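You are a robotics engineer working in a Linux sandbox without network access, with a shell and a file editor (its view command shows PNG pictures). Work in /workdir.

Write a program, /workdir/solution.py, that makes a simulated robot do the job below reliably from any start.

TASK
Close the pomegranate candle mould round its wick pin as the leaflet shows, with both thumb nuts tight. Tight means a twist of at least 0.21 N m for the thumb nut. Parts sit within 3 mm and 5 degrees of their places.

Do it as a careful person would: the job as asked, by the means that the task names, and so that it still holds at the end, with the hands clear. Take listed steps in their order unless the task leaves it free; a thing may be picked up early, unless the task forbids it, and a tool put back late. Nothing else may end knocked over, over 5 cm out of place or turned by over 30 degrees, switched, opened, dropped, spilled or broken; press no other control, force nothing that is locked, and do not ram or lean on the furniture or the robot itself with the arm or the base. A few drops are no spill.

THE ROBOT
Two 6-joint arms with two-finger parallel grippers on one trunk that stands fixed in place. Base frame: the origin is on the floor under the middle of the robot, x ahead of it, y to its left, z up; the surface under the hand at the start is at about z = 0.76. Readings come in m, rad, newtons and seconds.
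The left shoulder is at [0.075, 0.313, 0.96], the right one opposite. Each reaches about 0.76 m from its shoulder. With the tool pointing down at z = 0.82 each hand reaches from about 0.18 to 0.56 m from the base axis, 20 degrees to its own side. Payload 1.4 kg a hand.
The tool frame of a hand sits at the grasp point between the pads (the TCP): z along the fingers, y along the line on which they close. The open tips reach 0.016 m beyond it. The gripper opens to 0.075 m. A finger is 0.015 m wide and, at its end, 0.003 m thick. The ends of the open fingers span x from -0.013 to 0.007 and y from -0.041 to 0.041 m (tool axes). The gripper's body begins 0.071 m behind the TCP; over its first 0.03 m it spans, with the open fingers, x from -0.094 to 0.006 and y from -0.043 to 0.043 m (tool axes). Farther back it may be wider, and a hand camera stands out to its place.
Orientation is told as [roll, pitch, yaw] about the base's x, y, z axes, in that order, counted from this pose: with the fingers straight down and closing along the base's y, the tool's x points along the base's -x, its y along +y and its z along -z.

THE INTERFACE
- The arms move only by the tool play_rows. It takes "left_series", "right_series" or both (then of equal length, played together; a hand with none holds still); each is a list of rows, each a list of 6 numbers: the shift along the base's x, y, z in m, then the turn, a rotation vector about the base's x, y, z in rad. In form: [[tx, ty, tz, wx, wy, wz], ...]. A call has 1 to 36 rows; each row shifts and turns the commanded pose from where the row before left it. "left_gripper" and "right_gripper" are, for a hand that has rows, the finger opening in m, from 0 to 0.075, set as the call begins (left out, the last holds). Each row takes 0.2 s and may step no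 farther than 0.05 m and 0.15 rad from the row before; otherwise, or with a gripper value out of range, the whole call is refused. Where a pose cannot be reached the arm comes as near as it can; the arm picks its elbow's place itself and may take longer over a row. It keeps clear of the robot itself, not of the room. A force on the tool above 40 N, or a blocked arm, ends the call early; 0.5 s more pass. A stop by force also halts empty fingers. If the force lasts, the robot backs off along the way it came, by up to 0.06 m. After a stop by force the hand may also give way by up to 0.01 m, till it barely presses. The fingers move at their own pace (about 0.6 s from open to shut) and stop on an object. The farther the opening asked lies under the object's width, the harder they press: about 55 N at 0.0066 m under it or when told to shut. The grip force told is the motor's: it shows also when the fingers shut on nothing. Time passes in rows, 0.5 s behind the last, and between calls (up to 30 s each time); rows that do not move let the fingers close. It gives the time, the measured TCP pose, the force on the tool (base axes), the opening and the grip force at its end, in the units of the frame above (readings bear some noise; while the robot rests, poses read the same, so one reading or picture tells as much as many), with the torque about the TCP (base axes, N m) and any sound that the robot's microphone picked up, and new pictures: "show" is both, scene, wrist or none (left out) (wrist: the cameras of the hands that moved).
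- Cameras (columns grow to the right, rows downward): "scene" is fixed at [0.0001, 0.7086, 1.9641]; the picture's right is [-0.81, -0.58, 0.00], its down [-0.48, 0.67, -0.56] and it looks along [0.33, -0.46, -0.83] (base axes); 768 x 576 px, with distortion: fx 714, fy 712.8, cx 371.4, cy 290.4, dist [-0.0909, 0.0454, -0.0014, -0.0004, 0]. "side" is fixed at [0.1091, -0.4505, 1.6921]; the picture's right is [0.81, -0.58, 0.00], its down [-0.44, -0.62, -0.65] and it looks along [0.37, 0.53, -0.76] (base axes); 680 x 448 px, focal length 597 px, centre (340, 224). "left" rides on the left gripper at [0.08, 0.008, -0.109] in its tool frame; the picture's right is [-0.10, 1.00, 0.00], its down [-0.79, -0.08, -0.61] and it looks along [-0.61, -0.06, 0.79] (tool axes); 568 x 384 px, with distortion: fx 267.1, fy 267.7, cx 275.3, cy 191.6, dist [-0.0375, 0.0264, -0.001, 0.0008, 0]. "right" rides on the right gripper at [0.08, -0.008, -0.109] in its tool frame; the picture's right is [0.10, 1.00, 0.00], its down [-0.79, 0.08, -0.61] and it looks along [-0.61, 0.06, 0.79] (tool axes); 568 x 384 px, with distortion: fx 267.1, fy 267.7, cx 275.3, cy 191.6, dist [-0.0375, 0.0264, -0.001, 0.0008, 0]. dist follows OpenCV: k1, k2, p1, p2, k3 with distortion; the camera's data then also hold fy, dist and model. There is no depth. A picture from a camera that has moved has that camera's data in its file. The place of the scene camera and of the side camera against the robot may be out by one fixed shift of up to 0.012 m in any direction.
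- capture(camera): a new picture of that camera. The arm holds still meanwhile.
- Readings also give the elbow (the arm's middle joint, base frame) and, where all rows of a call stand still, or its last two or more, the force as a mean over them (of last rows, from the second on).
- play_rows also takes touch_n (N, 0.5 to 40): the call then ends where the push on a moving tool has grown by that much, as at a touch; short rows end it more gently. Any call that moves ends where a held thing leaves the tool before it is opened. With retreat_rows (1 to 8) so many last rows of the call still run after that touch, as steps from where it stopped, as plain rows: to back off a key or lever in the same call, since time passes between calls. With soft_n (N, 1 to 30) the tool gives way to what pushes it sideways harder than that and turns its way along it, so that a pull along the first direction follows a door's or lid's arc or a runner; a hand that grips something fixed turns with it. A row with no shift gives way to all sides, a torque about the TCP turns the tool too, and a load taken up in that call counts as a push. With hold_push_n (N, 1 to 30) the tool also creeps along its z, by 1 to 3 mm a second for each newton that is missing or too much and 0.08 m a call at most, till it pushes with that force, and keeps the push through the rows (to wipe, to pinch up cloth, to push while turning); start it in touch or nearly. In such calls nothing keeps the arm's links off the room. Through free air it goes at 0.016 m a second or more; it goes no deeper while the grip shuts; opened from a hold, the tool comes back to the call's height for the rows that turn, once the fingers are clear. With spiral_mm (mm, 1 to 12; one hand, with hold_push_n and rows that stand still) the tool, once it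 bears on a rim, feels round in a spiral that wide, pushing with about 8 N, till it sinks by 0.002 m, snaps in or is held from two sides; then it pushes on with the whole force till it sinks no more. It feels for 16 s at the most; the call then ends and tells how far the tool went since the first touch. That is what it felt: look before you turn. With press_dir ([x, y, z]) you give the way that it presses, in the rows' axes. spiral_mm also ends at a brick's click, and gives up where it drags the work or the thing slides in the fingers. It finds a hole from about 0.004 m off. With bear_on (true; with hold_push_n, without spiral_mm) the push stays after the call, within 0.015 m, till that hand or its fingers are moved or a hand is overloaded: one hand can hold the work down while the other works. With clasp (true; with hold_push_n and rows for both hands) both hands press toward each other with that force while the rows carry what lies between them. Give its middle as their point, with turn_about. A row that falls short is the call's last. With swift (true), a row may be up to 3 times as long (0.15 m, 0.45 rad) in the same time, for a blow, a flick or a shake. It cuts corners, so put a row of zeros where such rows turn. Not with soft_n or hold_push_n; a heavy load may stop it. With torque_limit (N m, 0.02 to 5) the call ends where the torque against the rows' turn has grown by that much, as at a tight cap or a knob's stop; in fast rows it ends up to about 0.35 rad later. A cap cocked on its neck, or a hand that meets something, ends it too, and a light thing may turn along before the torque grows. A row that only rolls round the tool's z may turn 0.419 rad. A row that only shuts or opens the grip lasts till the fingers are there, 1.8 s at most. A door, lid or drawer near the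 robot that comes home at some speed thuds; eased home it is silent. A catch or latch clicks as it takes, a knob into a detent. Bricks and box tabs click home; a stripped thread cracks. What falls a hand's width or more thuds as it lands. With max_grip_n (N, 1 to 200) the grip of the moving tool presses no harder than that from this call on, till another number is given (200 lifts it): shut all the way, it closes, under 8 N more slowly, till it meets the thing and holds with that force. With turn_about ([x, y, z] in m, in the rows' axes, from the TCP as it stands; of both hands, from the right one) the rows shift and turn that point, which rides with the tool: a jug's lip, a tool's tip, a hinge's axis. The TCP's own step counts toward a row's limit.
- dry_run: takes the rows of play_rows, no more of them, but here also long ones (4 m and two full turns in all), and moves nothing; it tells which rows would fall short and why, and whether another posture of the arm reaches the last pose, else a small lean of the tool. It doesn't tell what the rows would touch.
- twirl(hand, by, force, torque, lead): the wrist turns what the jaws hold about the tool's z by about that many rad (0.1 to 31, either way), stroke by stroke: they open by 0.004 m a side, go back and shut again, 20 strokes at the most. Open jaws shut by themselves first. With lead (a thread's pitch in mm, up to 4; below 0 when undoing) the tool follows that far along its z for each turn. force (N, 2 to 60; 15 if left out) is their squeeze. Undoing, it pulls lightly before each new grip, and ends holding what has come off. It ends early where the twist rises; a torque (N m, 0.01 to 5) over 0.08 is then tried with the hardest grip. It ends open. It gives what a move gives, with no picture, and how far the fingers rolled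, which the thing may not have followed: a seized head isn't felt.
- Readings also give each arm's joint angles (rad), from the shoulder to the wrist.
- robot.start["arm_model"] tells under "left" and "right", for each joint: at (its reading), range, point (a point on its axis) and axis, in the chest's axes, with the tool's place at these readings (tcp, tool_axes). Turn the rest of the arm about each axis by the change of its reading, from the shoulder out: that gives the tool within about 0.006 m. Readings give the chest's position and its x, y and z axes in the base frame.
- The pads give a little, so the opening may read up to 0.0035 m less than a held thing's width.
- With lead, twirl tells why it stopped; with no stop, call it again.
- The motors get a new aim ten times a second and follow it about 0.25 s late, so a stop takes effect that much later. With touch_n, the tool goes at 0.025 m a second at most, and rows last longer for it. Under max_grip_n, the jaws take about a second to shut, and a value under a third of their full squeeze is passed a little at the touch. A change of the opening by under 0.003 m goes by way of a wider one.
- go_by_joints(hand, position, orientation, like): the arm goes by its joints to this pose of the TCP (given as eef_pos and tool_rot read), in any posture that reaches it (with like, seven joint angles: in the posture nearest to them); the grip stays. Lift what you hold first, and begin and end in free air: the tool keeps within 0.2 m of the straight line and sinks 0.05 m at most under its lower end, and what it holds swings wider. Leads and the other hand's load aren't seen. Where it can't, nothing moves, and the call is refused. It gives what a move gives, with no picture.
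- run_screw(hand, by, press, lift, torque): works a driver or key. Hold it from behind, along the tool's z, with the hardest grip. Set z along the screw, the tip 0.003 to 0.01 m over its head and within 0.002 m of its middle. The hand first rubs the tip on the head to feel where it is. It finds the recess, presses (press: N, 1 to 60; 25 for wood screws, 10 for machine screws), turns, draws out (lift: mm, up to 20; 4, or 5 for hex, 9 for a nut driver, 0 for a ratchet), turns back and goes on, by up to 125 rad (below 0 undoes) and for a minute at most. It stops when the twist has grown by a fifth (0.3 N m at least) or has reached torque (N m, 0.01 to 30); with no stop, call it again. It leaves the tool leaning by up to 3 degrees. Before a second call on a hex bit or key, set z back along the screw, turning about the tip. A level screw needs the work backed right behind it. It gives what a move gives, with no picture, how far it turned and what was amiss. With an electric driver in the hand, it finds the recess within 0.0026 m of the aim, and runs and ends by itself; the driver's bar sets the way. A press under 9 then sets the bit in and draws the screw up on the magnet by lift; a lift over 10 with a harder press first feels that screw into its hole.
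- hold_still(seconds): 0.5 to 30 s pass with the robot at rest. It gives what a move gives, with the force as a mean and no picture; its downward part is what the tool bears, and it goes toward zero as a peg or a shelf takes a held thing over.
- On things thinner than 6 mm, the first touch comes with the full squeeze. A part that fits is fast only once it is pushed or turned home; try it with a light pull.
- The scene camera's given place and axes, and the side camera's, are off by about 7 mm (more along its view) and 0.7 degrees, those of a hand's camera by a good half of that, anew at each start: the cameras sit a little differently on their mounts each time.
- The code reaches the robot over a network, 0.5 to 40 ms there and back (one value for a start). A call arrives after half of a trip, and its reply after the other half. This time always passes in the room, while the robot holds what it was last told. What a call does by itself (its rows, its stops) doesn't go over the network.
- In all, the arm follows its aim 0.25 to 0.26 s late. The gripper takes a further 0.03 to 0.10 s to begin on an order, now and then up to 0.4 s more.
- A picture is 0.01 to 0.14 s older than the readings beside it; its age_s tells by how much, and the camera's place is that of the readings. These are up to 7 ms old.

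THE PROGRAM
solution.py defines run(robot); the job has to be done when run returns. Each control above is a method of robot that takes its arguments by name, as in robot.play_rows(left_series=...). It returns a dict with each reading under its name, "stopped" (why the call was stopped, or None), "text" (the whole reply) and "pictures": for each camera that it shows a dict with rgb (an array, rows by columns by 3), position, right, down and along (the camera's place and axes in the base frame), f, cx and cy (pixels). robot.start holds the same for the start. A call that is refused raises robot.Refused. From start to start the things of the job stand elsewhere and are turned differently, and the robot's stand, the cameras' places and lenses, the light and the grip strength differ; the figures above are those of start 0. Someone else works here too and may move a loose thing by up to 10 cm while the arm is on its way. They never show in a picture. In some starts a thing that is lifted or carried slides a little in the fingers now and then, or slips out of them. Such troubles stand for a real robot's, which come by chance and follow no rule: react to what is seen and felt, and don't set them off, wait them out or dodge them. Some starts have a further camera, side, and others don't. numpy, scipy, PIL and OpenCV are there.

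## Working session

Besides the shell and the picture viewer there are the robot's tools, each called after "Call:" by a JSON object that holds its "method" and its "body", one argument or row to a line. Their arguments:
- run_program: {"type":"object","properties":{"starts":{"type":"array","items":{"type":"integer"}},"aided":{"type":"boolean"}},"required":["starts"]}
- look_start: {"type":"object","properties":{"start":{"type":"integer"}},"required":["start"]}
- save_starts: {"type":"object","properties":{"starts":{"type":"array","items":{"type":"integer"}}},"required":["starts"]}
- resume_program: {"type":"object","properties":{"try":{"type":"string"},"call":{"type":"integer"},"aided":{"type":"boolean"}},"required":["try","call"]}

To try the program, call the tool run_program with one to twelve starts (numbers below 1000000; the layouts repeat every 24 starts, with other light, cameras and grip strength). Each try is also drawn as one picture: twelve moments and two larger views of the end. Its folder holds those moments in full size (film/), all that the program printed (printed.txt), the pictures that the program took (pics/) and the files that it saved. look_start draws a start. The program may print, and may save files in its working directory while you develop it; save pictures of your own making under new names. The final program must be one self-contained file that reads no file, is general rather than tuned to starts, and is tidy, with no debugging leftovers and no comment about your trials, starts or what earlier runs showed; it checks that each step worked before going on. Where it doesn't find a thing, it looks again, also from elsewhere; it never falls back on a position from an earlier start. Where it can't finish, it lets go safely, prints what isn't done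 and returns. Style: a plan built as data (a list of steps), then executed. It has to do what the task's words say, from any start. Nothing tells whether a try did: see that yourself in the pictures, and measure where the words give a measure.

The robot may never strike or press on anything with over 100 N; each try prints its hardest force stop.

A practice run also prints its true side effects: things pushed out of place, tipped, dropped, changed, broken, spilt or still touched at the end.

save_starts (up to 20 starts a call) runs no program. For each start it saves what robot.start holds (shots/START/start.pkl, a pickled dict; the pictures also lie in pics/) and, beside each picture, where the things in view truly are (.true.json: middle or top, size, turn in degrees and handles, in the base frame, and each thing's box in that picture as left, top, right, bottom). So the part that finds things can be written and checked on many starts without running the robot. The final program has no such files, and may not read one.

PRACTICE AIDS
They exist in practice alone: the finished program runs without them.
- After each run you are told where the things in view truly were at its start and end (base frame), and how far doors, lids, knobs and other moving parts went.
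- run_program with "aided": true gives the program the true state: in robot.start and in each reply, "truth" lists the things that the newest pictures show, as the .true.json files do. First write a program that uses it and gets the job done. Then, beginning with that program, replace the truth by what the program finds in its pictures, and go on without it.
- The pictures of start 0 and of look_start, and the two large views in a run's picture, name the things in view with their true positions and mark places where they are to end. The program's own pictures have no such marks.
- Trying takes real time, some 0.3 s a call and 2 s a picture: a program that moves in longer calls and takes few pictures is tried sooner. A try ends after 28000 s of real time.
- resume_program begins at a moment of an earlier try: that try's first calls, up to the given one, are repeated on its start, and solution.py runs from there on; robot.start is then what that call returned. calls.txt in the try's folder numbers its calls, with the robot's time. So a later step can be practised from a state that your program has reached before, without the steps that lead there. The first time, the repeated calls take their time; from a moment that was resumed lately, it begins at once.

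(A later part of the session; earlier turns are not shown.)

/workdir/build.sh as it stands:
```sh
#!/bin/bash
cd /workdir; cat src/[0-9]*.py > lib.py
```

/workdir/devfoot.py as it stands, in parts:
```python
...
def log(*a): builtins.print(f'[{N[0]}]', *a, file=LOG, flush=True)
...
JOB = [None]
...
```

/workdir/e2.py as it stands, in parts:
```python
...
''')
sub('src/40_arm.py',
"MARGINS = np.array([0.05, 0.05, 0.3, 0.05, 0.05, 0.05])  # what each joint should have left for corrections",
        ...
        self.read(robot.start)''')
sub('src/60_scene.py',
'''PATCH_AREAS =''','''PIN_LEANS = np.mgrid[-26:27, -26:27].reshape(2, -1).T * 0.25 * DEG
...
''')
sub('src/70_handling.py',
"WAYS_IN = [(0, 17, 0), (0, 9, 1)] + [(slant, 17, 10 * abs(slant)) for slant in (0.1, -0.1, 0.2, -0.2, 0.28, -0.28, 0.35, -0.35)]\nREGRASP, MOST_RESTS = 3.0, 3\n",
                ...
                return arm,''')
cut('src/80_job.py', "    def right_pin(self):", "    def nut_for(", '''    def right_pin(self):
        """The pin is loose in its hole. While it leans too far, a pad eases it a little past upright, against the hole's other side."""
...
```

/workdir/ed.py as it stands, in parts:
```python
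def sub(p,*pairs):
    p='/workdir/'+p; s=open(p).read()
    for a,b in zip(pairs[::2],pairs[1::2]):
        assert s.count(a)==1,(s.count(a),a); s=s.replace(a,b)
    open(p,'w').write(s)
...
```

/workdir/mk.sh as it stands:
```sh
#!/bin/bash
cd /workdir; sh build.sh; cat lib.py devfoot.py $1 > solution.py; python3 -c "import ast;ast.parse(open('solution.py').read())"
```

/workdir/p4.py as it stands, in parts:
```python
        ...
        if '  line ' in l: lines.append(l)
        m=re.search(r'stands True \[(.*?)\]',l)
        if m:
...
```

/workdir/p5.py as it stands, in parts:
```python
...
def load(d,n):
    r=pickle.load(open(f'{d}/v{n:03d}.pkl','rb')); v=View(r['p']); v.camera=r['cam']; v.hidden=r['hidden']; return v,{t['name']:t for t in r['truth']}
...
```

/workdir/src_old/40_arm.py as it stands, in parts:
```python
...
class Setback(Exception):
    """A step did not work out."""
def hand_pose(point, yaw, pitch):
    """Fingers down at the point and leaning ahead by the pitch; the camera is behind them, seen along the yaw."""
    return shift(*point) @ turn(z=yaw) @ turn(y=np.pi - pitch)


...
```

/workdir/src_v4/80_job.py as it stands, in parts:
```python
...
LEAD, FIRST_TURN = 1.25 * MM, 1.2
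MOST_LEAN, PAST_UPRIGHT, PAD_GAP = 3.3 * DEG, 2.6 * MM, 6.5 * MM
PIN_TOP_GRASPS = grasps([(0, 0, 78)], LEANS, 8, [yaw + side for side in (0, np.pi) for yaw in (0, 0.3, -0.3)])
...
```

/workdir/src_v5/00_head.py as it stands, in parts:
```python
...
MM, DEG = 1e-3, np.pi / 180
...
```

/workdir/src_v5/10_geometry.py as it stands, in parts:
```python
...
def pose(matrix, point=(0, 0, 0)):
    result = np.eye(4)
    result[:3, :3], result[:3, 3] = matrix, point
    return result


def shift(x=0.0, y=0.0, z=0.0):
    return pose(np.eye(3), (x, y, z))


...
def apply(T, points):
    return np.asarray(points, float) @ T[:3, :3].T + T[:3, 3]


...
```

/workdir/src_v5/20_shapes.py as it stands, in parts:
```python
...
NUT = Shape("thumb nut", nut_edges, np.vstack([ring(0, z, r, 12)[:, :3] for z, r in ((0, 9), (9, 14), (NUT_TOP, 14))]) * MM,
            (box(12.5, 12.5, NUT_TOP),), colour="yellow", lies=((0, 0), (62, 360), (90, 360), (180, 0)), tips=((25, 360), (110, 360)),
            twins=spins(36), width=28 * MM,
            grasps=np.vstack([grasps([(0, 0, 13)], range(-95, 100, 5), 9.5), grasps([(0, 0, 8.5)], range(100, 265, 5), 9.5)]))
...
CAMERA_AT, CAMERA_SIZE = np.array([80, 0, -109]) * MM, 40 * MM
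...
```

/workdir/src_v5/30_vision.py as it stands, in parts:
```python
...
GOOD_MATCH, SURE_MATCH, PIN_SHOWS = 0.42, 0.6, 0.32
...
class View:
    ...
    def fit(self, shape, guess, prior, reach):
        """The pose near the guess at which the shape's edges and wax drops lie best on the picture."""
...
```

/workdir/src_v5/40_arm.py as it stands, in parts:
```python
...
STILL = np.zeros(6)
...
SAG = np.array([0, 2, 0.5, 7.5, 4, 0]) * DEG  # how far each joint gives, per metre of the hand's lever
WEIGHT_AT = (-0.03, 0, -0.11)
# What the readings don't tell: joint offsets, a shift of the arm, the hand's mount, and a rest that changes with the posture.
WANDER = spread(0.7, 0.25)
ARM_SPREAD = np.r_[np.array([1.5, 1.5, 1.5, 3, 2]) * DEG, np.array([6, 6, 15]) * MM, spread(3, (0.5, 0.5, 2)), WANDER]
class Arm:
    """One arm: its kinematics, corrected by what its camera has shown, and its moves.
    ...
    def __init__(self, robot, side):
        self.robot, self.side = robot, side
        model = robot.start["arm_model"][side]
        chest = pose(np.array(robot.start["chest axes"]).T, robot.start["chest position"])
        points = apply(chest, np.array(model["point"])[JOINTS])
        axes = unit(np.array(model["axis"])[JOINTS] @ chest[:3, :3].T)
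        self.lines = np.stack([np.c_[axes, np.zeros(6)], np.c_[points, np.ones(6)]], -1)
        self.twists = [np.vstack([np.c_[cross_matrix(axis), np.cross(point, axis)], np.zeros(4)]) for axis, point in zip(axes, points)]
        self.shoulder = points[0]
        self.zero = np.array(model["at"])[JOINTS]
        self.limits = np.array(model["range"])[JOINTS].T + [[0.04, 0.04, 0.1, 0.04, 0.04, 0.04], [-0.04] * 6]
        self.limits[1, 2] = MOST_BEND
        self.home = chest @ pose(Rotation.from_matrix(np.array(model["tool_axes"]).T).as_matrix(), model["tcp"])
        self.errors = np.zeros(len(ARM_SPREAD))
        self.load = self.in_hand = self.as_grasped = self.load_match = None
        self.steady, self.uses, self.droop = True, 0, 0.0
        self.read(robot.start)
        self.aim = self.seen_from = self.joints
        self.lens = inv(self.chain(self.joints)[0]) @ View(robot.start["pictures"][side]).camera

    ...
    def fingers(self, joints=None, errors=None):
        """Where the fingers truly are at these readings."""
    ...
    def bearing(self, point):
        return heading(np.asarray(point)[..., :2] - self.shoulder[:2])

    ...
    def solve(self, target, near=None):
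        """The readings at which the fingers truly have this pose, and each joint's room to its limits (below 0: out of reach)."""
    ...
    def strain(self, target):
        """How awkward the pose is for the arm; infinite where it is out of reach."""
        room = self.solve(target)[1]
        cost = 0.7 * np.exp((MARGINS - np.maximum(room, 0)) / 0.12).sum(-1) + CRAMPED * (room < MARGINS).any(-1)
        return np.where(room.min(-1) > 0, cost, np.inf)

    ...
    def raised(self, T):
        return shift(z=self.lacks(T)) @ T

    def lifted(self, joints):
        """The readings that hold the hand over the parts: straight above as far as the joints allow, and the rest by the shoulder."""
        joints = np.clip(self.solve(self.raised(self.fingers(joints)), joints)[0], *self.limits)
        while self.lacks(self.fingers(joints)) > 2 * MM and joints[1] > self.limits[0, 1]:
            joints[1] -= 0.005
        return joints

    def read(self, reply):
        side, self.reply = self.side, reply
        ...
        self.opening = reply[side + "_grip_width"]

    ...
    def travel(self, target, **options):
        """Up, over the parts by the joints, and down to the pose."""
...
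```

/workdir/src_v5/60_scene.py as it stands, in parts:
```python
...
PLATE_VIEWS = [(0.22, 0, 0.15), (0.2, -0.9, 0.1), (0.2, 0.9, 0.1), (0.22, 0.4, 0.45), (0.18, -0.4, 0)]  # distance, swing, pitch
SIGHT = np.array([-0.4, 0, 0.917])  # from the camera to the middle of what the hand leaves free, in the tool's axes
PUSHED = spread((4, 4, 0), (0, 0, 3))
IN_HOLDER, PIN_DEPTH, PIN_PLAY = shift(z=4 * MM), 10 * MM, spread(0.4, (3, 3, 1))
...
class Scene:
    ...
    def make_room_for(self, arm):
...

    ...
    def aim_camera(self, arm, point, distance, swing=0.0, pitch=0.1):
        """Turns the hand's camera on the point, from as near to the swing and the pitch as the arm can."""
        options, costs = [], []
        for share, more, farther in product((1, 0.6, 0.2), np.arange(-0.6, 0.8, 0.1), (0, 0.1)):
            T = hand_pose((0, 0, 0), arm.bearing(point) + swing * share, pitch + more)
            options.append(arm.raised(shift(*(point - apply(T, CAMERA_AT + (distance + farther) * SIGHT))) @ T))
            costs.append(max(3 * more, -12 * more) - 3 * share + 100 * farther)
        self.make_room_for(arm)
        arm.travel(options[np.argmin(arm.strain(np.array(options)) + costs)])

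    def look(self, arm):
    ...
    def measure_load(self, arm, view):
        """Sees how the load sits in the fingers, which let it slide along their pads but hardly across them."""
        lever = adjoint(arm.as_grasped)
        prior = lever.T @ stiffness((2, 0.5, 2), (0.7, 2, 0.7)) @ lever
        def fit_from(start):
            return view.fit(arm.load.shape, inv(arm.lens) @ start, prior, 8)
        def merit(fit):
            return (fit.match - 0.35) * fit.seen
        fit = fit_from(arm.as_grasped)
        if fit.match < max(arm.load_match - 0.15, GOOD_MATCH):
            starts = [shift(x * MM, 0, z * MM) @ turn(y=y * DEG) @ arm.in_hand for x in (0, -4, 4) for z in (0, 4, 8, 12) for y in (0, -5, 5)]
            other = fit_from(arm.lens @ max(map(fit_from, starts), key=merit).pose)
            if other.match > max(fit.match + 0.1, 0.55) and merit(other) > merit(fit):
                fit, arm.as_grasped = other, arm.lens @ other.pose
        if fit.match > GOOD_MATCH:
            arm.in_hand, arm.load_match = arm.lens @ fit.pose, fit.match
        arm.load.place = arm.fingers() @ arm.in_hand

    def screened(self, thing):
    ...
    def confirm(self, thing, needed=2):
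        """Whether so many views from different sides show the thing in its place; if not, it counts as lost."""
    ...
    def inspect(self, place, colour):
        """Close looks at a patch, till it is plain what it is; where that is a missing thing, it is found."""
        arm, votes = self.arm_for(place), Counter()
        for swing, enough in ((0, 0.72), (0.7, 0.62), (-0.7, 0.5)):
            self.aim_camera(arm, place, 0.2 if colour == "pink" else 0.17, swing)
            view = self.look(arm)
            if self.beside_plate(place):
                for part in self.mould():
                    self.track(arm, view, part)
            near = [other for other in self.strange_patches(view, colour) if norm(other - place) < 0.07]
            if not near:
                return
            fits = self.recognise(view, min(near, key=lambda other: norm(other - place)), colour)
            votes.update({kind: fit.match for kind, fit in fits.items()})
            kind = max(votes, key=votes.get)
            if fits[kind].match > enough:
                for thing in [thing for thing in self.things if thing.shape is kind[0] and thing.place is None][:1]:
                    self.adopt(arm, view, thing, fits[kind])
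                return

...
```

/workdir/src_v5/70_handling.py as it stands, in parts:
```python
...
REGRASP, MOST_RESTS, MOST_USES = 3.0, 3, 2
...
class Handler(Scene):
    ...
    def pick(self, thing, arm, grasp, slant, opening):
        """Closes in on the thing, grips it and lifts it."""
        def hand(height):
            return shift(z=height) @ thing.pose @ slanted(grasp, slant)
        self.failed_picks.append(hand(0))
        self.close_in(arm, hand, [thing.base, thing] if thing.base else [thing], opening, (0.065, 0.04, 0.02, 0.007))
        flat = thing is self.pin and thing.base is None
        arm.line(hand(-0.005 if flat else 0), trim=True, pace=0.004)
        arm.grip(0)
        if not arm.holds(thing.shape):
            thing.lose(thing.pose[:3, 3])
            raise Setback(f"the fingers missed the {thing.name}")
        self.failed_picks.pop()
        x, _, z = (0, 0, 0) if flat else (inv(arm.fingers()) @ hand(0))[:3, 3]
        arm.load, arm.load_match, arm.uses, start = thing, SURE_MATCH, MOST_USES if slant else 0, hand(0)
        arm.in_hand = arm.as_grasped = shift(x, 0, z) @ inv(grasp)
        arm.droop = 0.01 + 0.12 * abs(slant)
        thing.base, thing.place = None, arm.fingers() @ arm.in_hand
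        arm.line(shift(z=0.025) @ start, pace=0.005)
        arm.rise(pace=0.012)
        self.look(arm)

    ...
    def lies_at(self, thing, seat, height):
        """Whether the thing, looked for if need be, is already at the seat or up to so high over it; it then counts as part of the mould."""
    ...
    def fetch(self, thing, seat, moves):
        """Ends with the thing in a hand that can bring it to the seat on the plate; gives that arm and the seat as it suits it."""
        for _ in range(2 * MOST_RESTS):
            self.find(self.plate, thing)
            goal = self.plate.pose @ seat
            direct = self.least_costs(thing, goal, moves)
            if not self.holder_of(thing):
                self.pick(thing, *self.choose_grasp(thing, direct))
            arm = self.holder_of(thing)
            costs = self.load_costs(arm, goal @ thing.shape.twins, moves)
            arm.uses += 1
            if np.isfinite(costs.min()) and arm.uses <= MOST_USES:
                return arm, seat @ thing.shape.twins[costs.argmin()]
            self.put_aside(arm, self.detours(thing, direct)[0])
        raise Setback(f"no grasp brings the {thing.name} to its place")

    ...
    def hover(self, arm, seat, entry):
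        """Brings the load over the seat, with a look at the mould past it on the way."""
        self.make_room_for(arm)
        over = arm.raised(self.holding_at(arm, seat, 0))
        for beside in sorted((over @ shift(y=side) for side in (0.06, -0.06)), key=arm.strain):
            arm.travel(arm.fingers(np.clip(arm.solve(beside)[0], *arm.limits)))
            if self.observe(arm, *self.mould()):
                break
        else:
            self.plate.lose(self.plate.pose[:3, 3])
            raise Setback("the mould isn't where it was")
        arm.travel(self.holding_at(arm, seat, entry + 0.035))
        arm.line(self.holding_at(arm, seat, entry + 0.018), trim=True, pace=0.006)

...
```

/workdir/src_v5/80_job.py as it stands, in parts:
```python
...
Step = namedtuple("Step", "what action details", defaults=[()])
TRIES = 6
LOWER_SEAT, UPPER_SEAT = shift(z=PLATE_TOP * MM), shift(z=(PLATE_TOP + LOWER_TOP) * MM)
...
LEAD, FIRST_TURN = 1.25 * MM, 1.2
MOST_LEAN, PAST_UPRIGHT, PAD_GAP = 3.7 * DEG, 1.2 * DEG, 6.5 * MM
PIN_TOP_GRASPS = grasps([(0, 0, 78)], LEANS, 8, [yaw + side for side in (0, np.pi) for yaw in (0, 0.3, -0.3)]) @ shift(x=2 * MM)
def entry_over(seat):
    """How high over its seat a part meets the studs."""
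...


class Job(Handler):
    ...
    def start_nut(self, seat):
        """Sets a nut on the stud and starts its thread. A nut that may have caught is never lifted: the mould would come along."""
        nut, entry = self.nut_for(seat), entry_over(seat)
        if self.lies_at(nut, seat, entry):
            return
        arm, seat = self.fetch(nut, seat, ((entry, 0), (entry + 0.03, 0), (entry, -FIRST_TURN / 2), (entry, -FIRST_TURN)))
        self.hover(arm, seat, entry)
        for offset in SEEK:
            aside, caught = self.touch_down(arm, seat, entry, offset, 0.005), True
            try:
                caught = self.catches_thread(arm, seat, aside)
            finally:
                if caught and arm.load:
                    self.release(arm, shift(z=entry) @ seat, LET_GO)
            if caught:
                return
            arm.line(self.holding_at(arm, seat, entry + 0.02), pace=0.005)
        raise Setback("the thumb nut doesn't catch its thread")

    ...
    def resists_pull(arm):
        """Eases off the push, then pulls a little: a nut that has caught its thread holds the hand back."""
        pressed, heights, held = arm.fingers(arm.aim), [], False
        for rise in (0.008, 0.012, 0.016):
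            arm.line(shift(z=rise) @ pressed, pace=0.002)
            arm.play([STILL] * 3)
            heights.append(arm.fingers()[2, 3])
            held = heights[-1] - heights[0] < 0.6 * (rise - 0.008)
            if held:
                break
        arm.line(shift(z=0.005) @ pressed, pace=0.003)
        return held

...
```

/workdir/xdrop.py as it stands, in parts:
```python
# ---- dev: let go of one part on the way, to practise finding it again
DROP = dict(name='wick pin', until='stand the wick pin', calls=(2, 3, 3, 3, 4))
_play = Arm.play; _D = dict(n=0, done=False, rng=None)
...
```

```bash
cd /workdir; for f in runs/031*/log.txt; do echo $f; grep " stands " $f | sed 's/scores.*//; s/err\[[^]]*\]//' | tr '\n' ';' | sed 's/stands True//g; s/  */ /g'; echo; done
```

```text
runs/031_start100/log.txt
[184] [ 2.9 -0.7] tilt 3.0/3 [ 2. -1.] ;[649] [ 3.9 -2.9] tilt 4.8/5 [ 2. -2.] ;[674] [-2.3 -0.6] tilt 2.4/2 [-2. 0.] ;
runs/031_start102/log.txt
[162] [-1.4 0.6] tilt 1.5/1 [-1. 0.] ;[682] [ 3.9 -2.5] tilt 4.7/5 [ 2. -2.] ;[707] [-0.3 -2.6] tilt 2.6/3 [-1. -2.] ;
runs/031_start103/log.txt
[169] [ 3.1 -2.1] tilt 3.7/3 [ 1. -1.] ;[195] [-1.9 1.7] tilt 2.6/2 [-2. 1.] ;[583] [-4.6 0.7] tilt 4.6/5 [-4. 0.] ;[608] [ 2.2 -1.3] tilt 2.6/2 [ 1. -1.] ;
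runs/031_start105/log.txt
[168] [ 2.4 -2.6] tilt 3.6/4 [ 2. -2.] ;[580] [-0.8 -4.7] tilt 4.7/5 [-1. -3.] ;[605] [1.4 3.4] tilt 3.7/4 [1. 3.] ;[630] [-2. 1.] tilt 2.3/2 [-2. 1.] ;
runs/031_start106/log.txt
[169] [ 2. -1.2] tilt 2.4/2 [ 1. -1.] ;[560] [-1. -4.7] tilt 4.8/5 [-1. -3.] ;[585] [0.2 2.4] tilt 2.4/3 [0. 2.] ;
runs/031_start107/log.txt
[200] [ 6.3 -4.2] tilt 7.6/9 [ 4. -4.] ;[226] [-2.4 1.6] tilt 2.9/2 [-1. 1.] ;[654] [-2. 4.6] tilt 5.0/5 [-1. 3.] ;[679] [ 1. -2.] tilt 2.3/3 [ 1. -1.] ;
runs/031_start109/log.txt
[213] [ 2.5 -1. ] tilt 2.7/3 [ 1. -1.] ;[666] [4.1 0.1] tilt 4.1/5 [4. 1.] ;[691] [-2.4 -0.3] tilt 2.4/1 [-1. 0.] ;
runs/031_start112/log.txt
[168] [-1.6 1.1] tilt 1.9/2 [-1. 0.] ;[556] [4.1 3.3] tilt 5.3/5 [3. 2.] ;[582] [-0.4 -1.5] tilt 1.5/2 [ 0. -1.] ;
runs/031_start119/log.txt
[182] [-2.5 -0.2] tilt 2.5/2 [-2. -1.] ;[646] [-5.2 0.4] tilt 5.2/5 [-3. 0.] ;[671] [ 3.5 -0.3] tilt 3.5/4 [3. 0.] ;
runs/031_start96/log.txt
[153] [ 2.3 -0.4] tilt 2.3/3 [2. 0.] ;[541] [ 3.4 -3. ] tilt 4.6/5 [ 2. -2.] ;[566] [-3.1 2.8] tilt 4.2/4 [-2. 1.] ;[591] [-3.5 -0.2] tilt 3.5/4 [-2. -1.] ;
runs/031_start97/log.txt
[154] [0.4 0.4] tilt 0.6/0 [0. 0.] ;[580] [-1.8 4.2] tilt 4.6/5 [-1. 3.] ;[605] [ 0.9 -1.8] tilt 2.0/2 [ 1. -2.] ;
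runs/031_start98/log.txt
[170] [-4.1 2.8] tilt 4.9/5 [-2. 2.] ;[196] [ 1.3 -0.7] tilt 1.5/1 [ 1. -1.] ;[914] [-0.8 4.4] tilt 4.5/5 [0. 3.] ;[940] [-2.8 0.8] tilt 2.9/3 [-2. 1.] ;
```

```bash
cd /workdir; cat > ed1.py <<'E'
from ed import *
sub('src/60_scene.py', '''        """Turns the hand's camera on the point, from as near to the swing and the pitch as the arm can."""
        options, costs = [], []
        for share, more, farther in product((1, 0.6, 0.2), np.arange(-0.6, 0.8, 0.1), (0, 0.1)):
            T = hand_pose((0, 0, 0), arm.bearing(point) + swing * share, pitch + more)
            options.append(arm.raised(shift(*(point - apply(T, CAMERA_AT + (distance + farther) * SIGHT))) @ T))
            costs.append(max(3 * more, -12 * more) - 3 * share + 100 * farther)
        self.make_room_for(arm)
        arm.travel(options[np.argmin(arm.strain(np.array(options)) + costs)])
''', '''        self.make_room_for(arm)
        arm.travel(arm.outlook(point, distance, swing, pitch))
''', '''SIGHT = np.array([-0.4, 0, 0.917])  # from the camera to the middle of what the hand leaves free, in the tool's axes
''', '''CLOSE_VIEWS = [(0, 0.1, 0.72, 0.12), (0.7, 0.5, 0.62, 0.12), (-0.7, 0.5, 0.5, 0)]  # swing, pitch, the match and the lead that decide
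''', '''        for swing, enough in ((0, 0.72), (0.7, 0.62), (-0.7, 0.5)):
            self.aim_camera(arm, place, 0.2 if colour == "pink" else 0.17, swing)
''', '''        for swing, pitch, enough, lead in CLOSE_VIEWS:
            self.aim_camera(arm, place, 0.2 if colour == "pink" else 0.17, swing, pitch)
''', '''            kind = max(votes, key=votes.get)
            if fits[kind].match > enough:
''', '''            (kind, best), (_, second) = votes.most_common(2)
            if fits[kind].match > enough and best - second >= lead:
''', '''            arm.in_hand, arm.load_match = arm.lens @ fit.pose, fit.match
''', '''            arm.in_hand, arm.load_match = arm.lens @ fit.pose, fit.match
        arm.doubtful = arm.doubtful or arm.load.shape is NUT and fit.match < GOOD_MATCH
''')
sub('src/40_arm.py', '''    def lifted(self, joints):''', '''    def outlook(self, point, distance, swing=0.0, pitch=0.1):
        """A pose that turns the camera on the point, from as near to the swing and the pitch as the arm can."""
        options, costs = [], []
        for share, more, farther in product((1, 0.6, 0.2), np.arange(-0.6, 0.8, 0.1), (0, 0.1)):
            T = hand_pose((0, 0, 0), self.bearing(point) + swing * share, pitch + more)
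            options.append(self.raised(shift(*(point - apply(T, CAMERA_AT + (distance + farther) * SIGHT))) @ T))
            costs.append(max(3 * more, -12 * more) - 3 * share + 100 * farther)
        return options[np.argmin(self.strain(np.array(options)) + costs)]

    def lifted(self, joints):''', '''WEIGHT_AT = (-0.03, 0, -0.11)
''', '''WEIGHT_AT = (-0.03, 0, -0.11)
SIGHT = np.array([-0.4, 0, 0.917])  # from the camera to the middle of what the hand leaves free, in the tool's axes
''', '''        self.steady, self.uses, self.droop = True, 0, 0.0
''', '''        self.steady, self.doubtful, self.uses, self.droop = True, False, 0, 0.0
''')
sub('src/70_handling.py', '''        arm.load, arm.load_match, arm.uses, start = thing, SURE_MATCH, MOST_USES if slant else 0, hand(0)
''', '''        arm.load, arm.load_match, arm.doubtful, arm.uses, start = thing, SURE_MATCH, bool(slant), 0, hand(0)
''', '''            if np.isfinite(costs.min()) and arm.uses <= MOST_USES:
''', '''            if np.isfinite(costs.min()) and arm.uses <= MOST_USES and not arm.doubtful:
''', '''        for beside in sorted((over @ shift(y=side) for side in (0.06, -0.06)), key=arm.strain):
            arm.travel(arm.fingers(np.clip(arm.solve(beside)[0], *arm.limits)))
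''', '''        near = [over @ shift(y=side) for side in (0.06, -0.06)]
        far = [arm.outlook(self.plate.pose[:3, 3] + (0, side, 0.05), 0.22) for side in (0.09, -0.09)]
        for beside in sorted(near, key=arm.strain) + sorted(far, key=arm.strain):
            arm.travel(arm.fingers(np.clip(arm.solve(beside)[0], *arm.limits)))
''')
sub('src/80_job.py', '''        pressed, heights, held = arm.fingers(arm.aim), [], False
''', '''        pressed, heights, held = arm.fingers(arm.aim), [arm.fingers()[2, 3]], False
''', '''            held = heights[-1] - heights[0] < 0.6 * (rise - 0.008)
''', '''            held = heights[-1] - heights[1] < 0.6 * (rise - 0.008) and heights[-1] - heights[0] < 0.5 * rise
''', '''        if self.lies_at(nut, seat, entry):
            return
        arm, seat = self.fetch(nut, seat, ((entry, 0), (entry + 0.03, 0), (entry, -FIRST_TURN / 2), (entry, -FIRST_TURN)))
        self.hover(arm, seat, entry)
''', '''        if self.lies_at(nut, seat, entry):
            return
        moves = (entry, 0), (entry + 0.03, 0), (entry, -FIRST_TURN / 2), (entry, -FIRST_TURN)
        self.thread(*self.fetch(nut, seat, moves))
        if not (self.confirm(nut, 1) and self.lies_at(nut, seat, entry)):
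            raise Setback("the thumb nut didn't stay on its stud")

    def thread(self, arm, seat):
        """Feels for the stud till the thread catches. A nut that may have caught is never lifted: the mould would come along."""
        entry = entry_over(seat)
        self.hover(arm, seat, entry)
''', '''        """Sets a nut on the stud and starts its thread. A nut that may have caught is never lifted: the mould would come along."""
''', '''        """Sets a nut on the stud and starts its thread."""
''', 'MOST_LEAN, PAST_UPRIGHT, PAD_GAP = 3.7 * DEG', 'MOST_LEAN, PAST_UPRIGHT, PAD_GAP = 3.3 * DEG', 'TRIES = 6', 'TRIES = 8')
E
PYTHONPATH=. python3 ed1.py
python3 - <<'E'
s=open('/workdir/xdrop.py').read()
s=s.replace("DROP = dict(name='wick pin', until='stand the wick pin', calls=(2, 3, 3, 3, 4))","DROP = dict(name='thumb nut', until='start the second thumb', calls=(2, 3, 3, 3, 4))")
open('/workdir/xdropn.py','w').write(s)
E
sh mk.sh xdropn.py
```

```text
(no output)
```

```bash
cd /workdir; cat > xdropn.py <<'E'

# ---- dev: let go of parts on the way, to practise finding them again
DROP = dict(name='thumb nut', calls=(2, 3, 3, 3, 4), times=2, skip=('put the lower', 'stand the wick', 'close the mould', 'tighten', 'make sure', 'leave the'))
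_play = Arm.play; _D = dict(n=0, done=0, rng=None)
def play(self, rows, opening=None, **k):
    if _D['rng'] is None:
        _D['rng'] = np.random.default_rng(int(self.robot.start['pictures']['left']['rgb'].sum()) + DROP.get('seed', 0)); _D['k'] = _D['rng'].choice(DROP['calls'])
    if not any(a.load for a in JOB[0].arms): _D['n'] = 0
    if self.load and self.load.name == DROP['name'] and _D['done'] < DROP['times'] and len(rows) > 4:
        _D['n'] += 1
        if _D['n'] == _D['k']:
            _D['done'] += 1; n = _D['rng'].integers(2, len(rows) - 2); log('   DROP call', _D['k'], 'row', n, 'of', len(rows))
            _D['k'] = _D['rng'].choice(DROP['calls'])
            _play(self, rows[:n], opening, **k)
            self.read(self.robot.play_rows(**{self.side + '_series': [list(rows[n]), [0] * 6, [0] * 6], self.side + '_gripper': min(self.opening + .012, .075)}))
            self.read(self.robot.play_rows(**{self.side + '_series': [[0] * 6], self.side + '_gripper': 0}))
            self.aim = self.joints
            return _play(self, [STILL])
    return _play(self, rows, opening, **k)
Arm.play = play
_mp = make_plan
def make_plan(job):
    return [s for s in _mp(job) if not s.what.startswith(DROP['skip'])]
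E
sh mk.sh xdropn.py; df -h /workdir | tail -1; du -sh runs
```

```text
/dev/vda        252G   11G   71G  13% /
8.6G	runs
```

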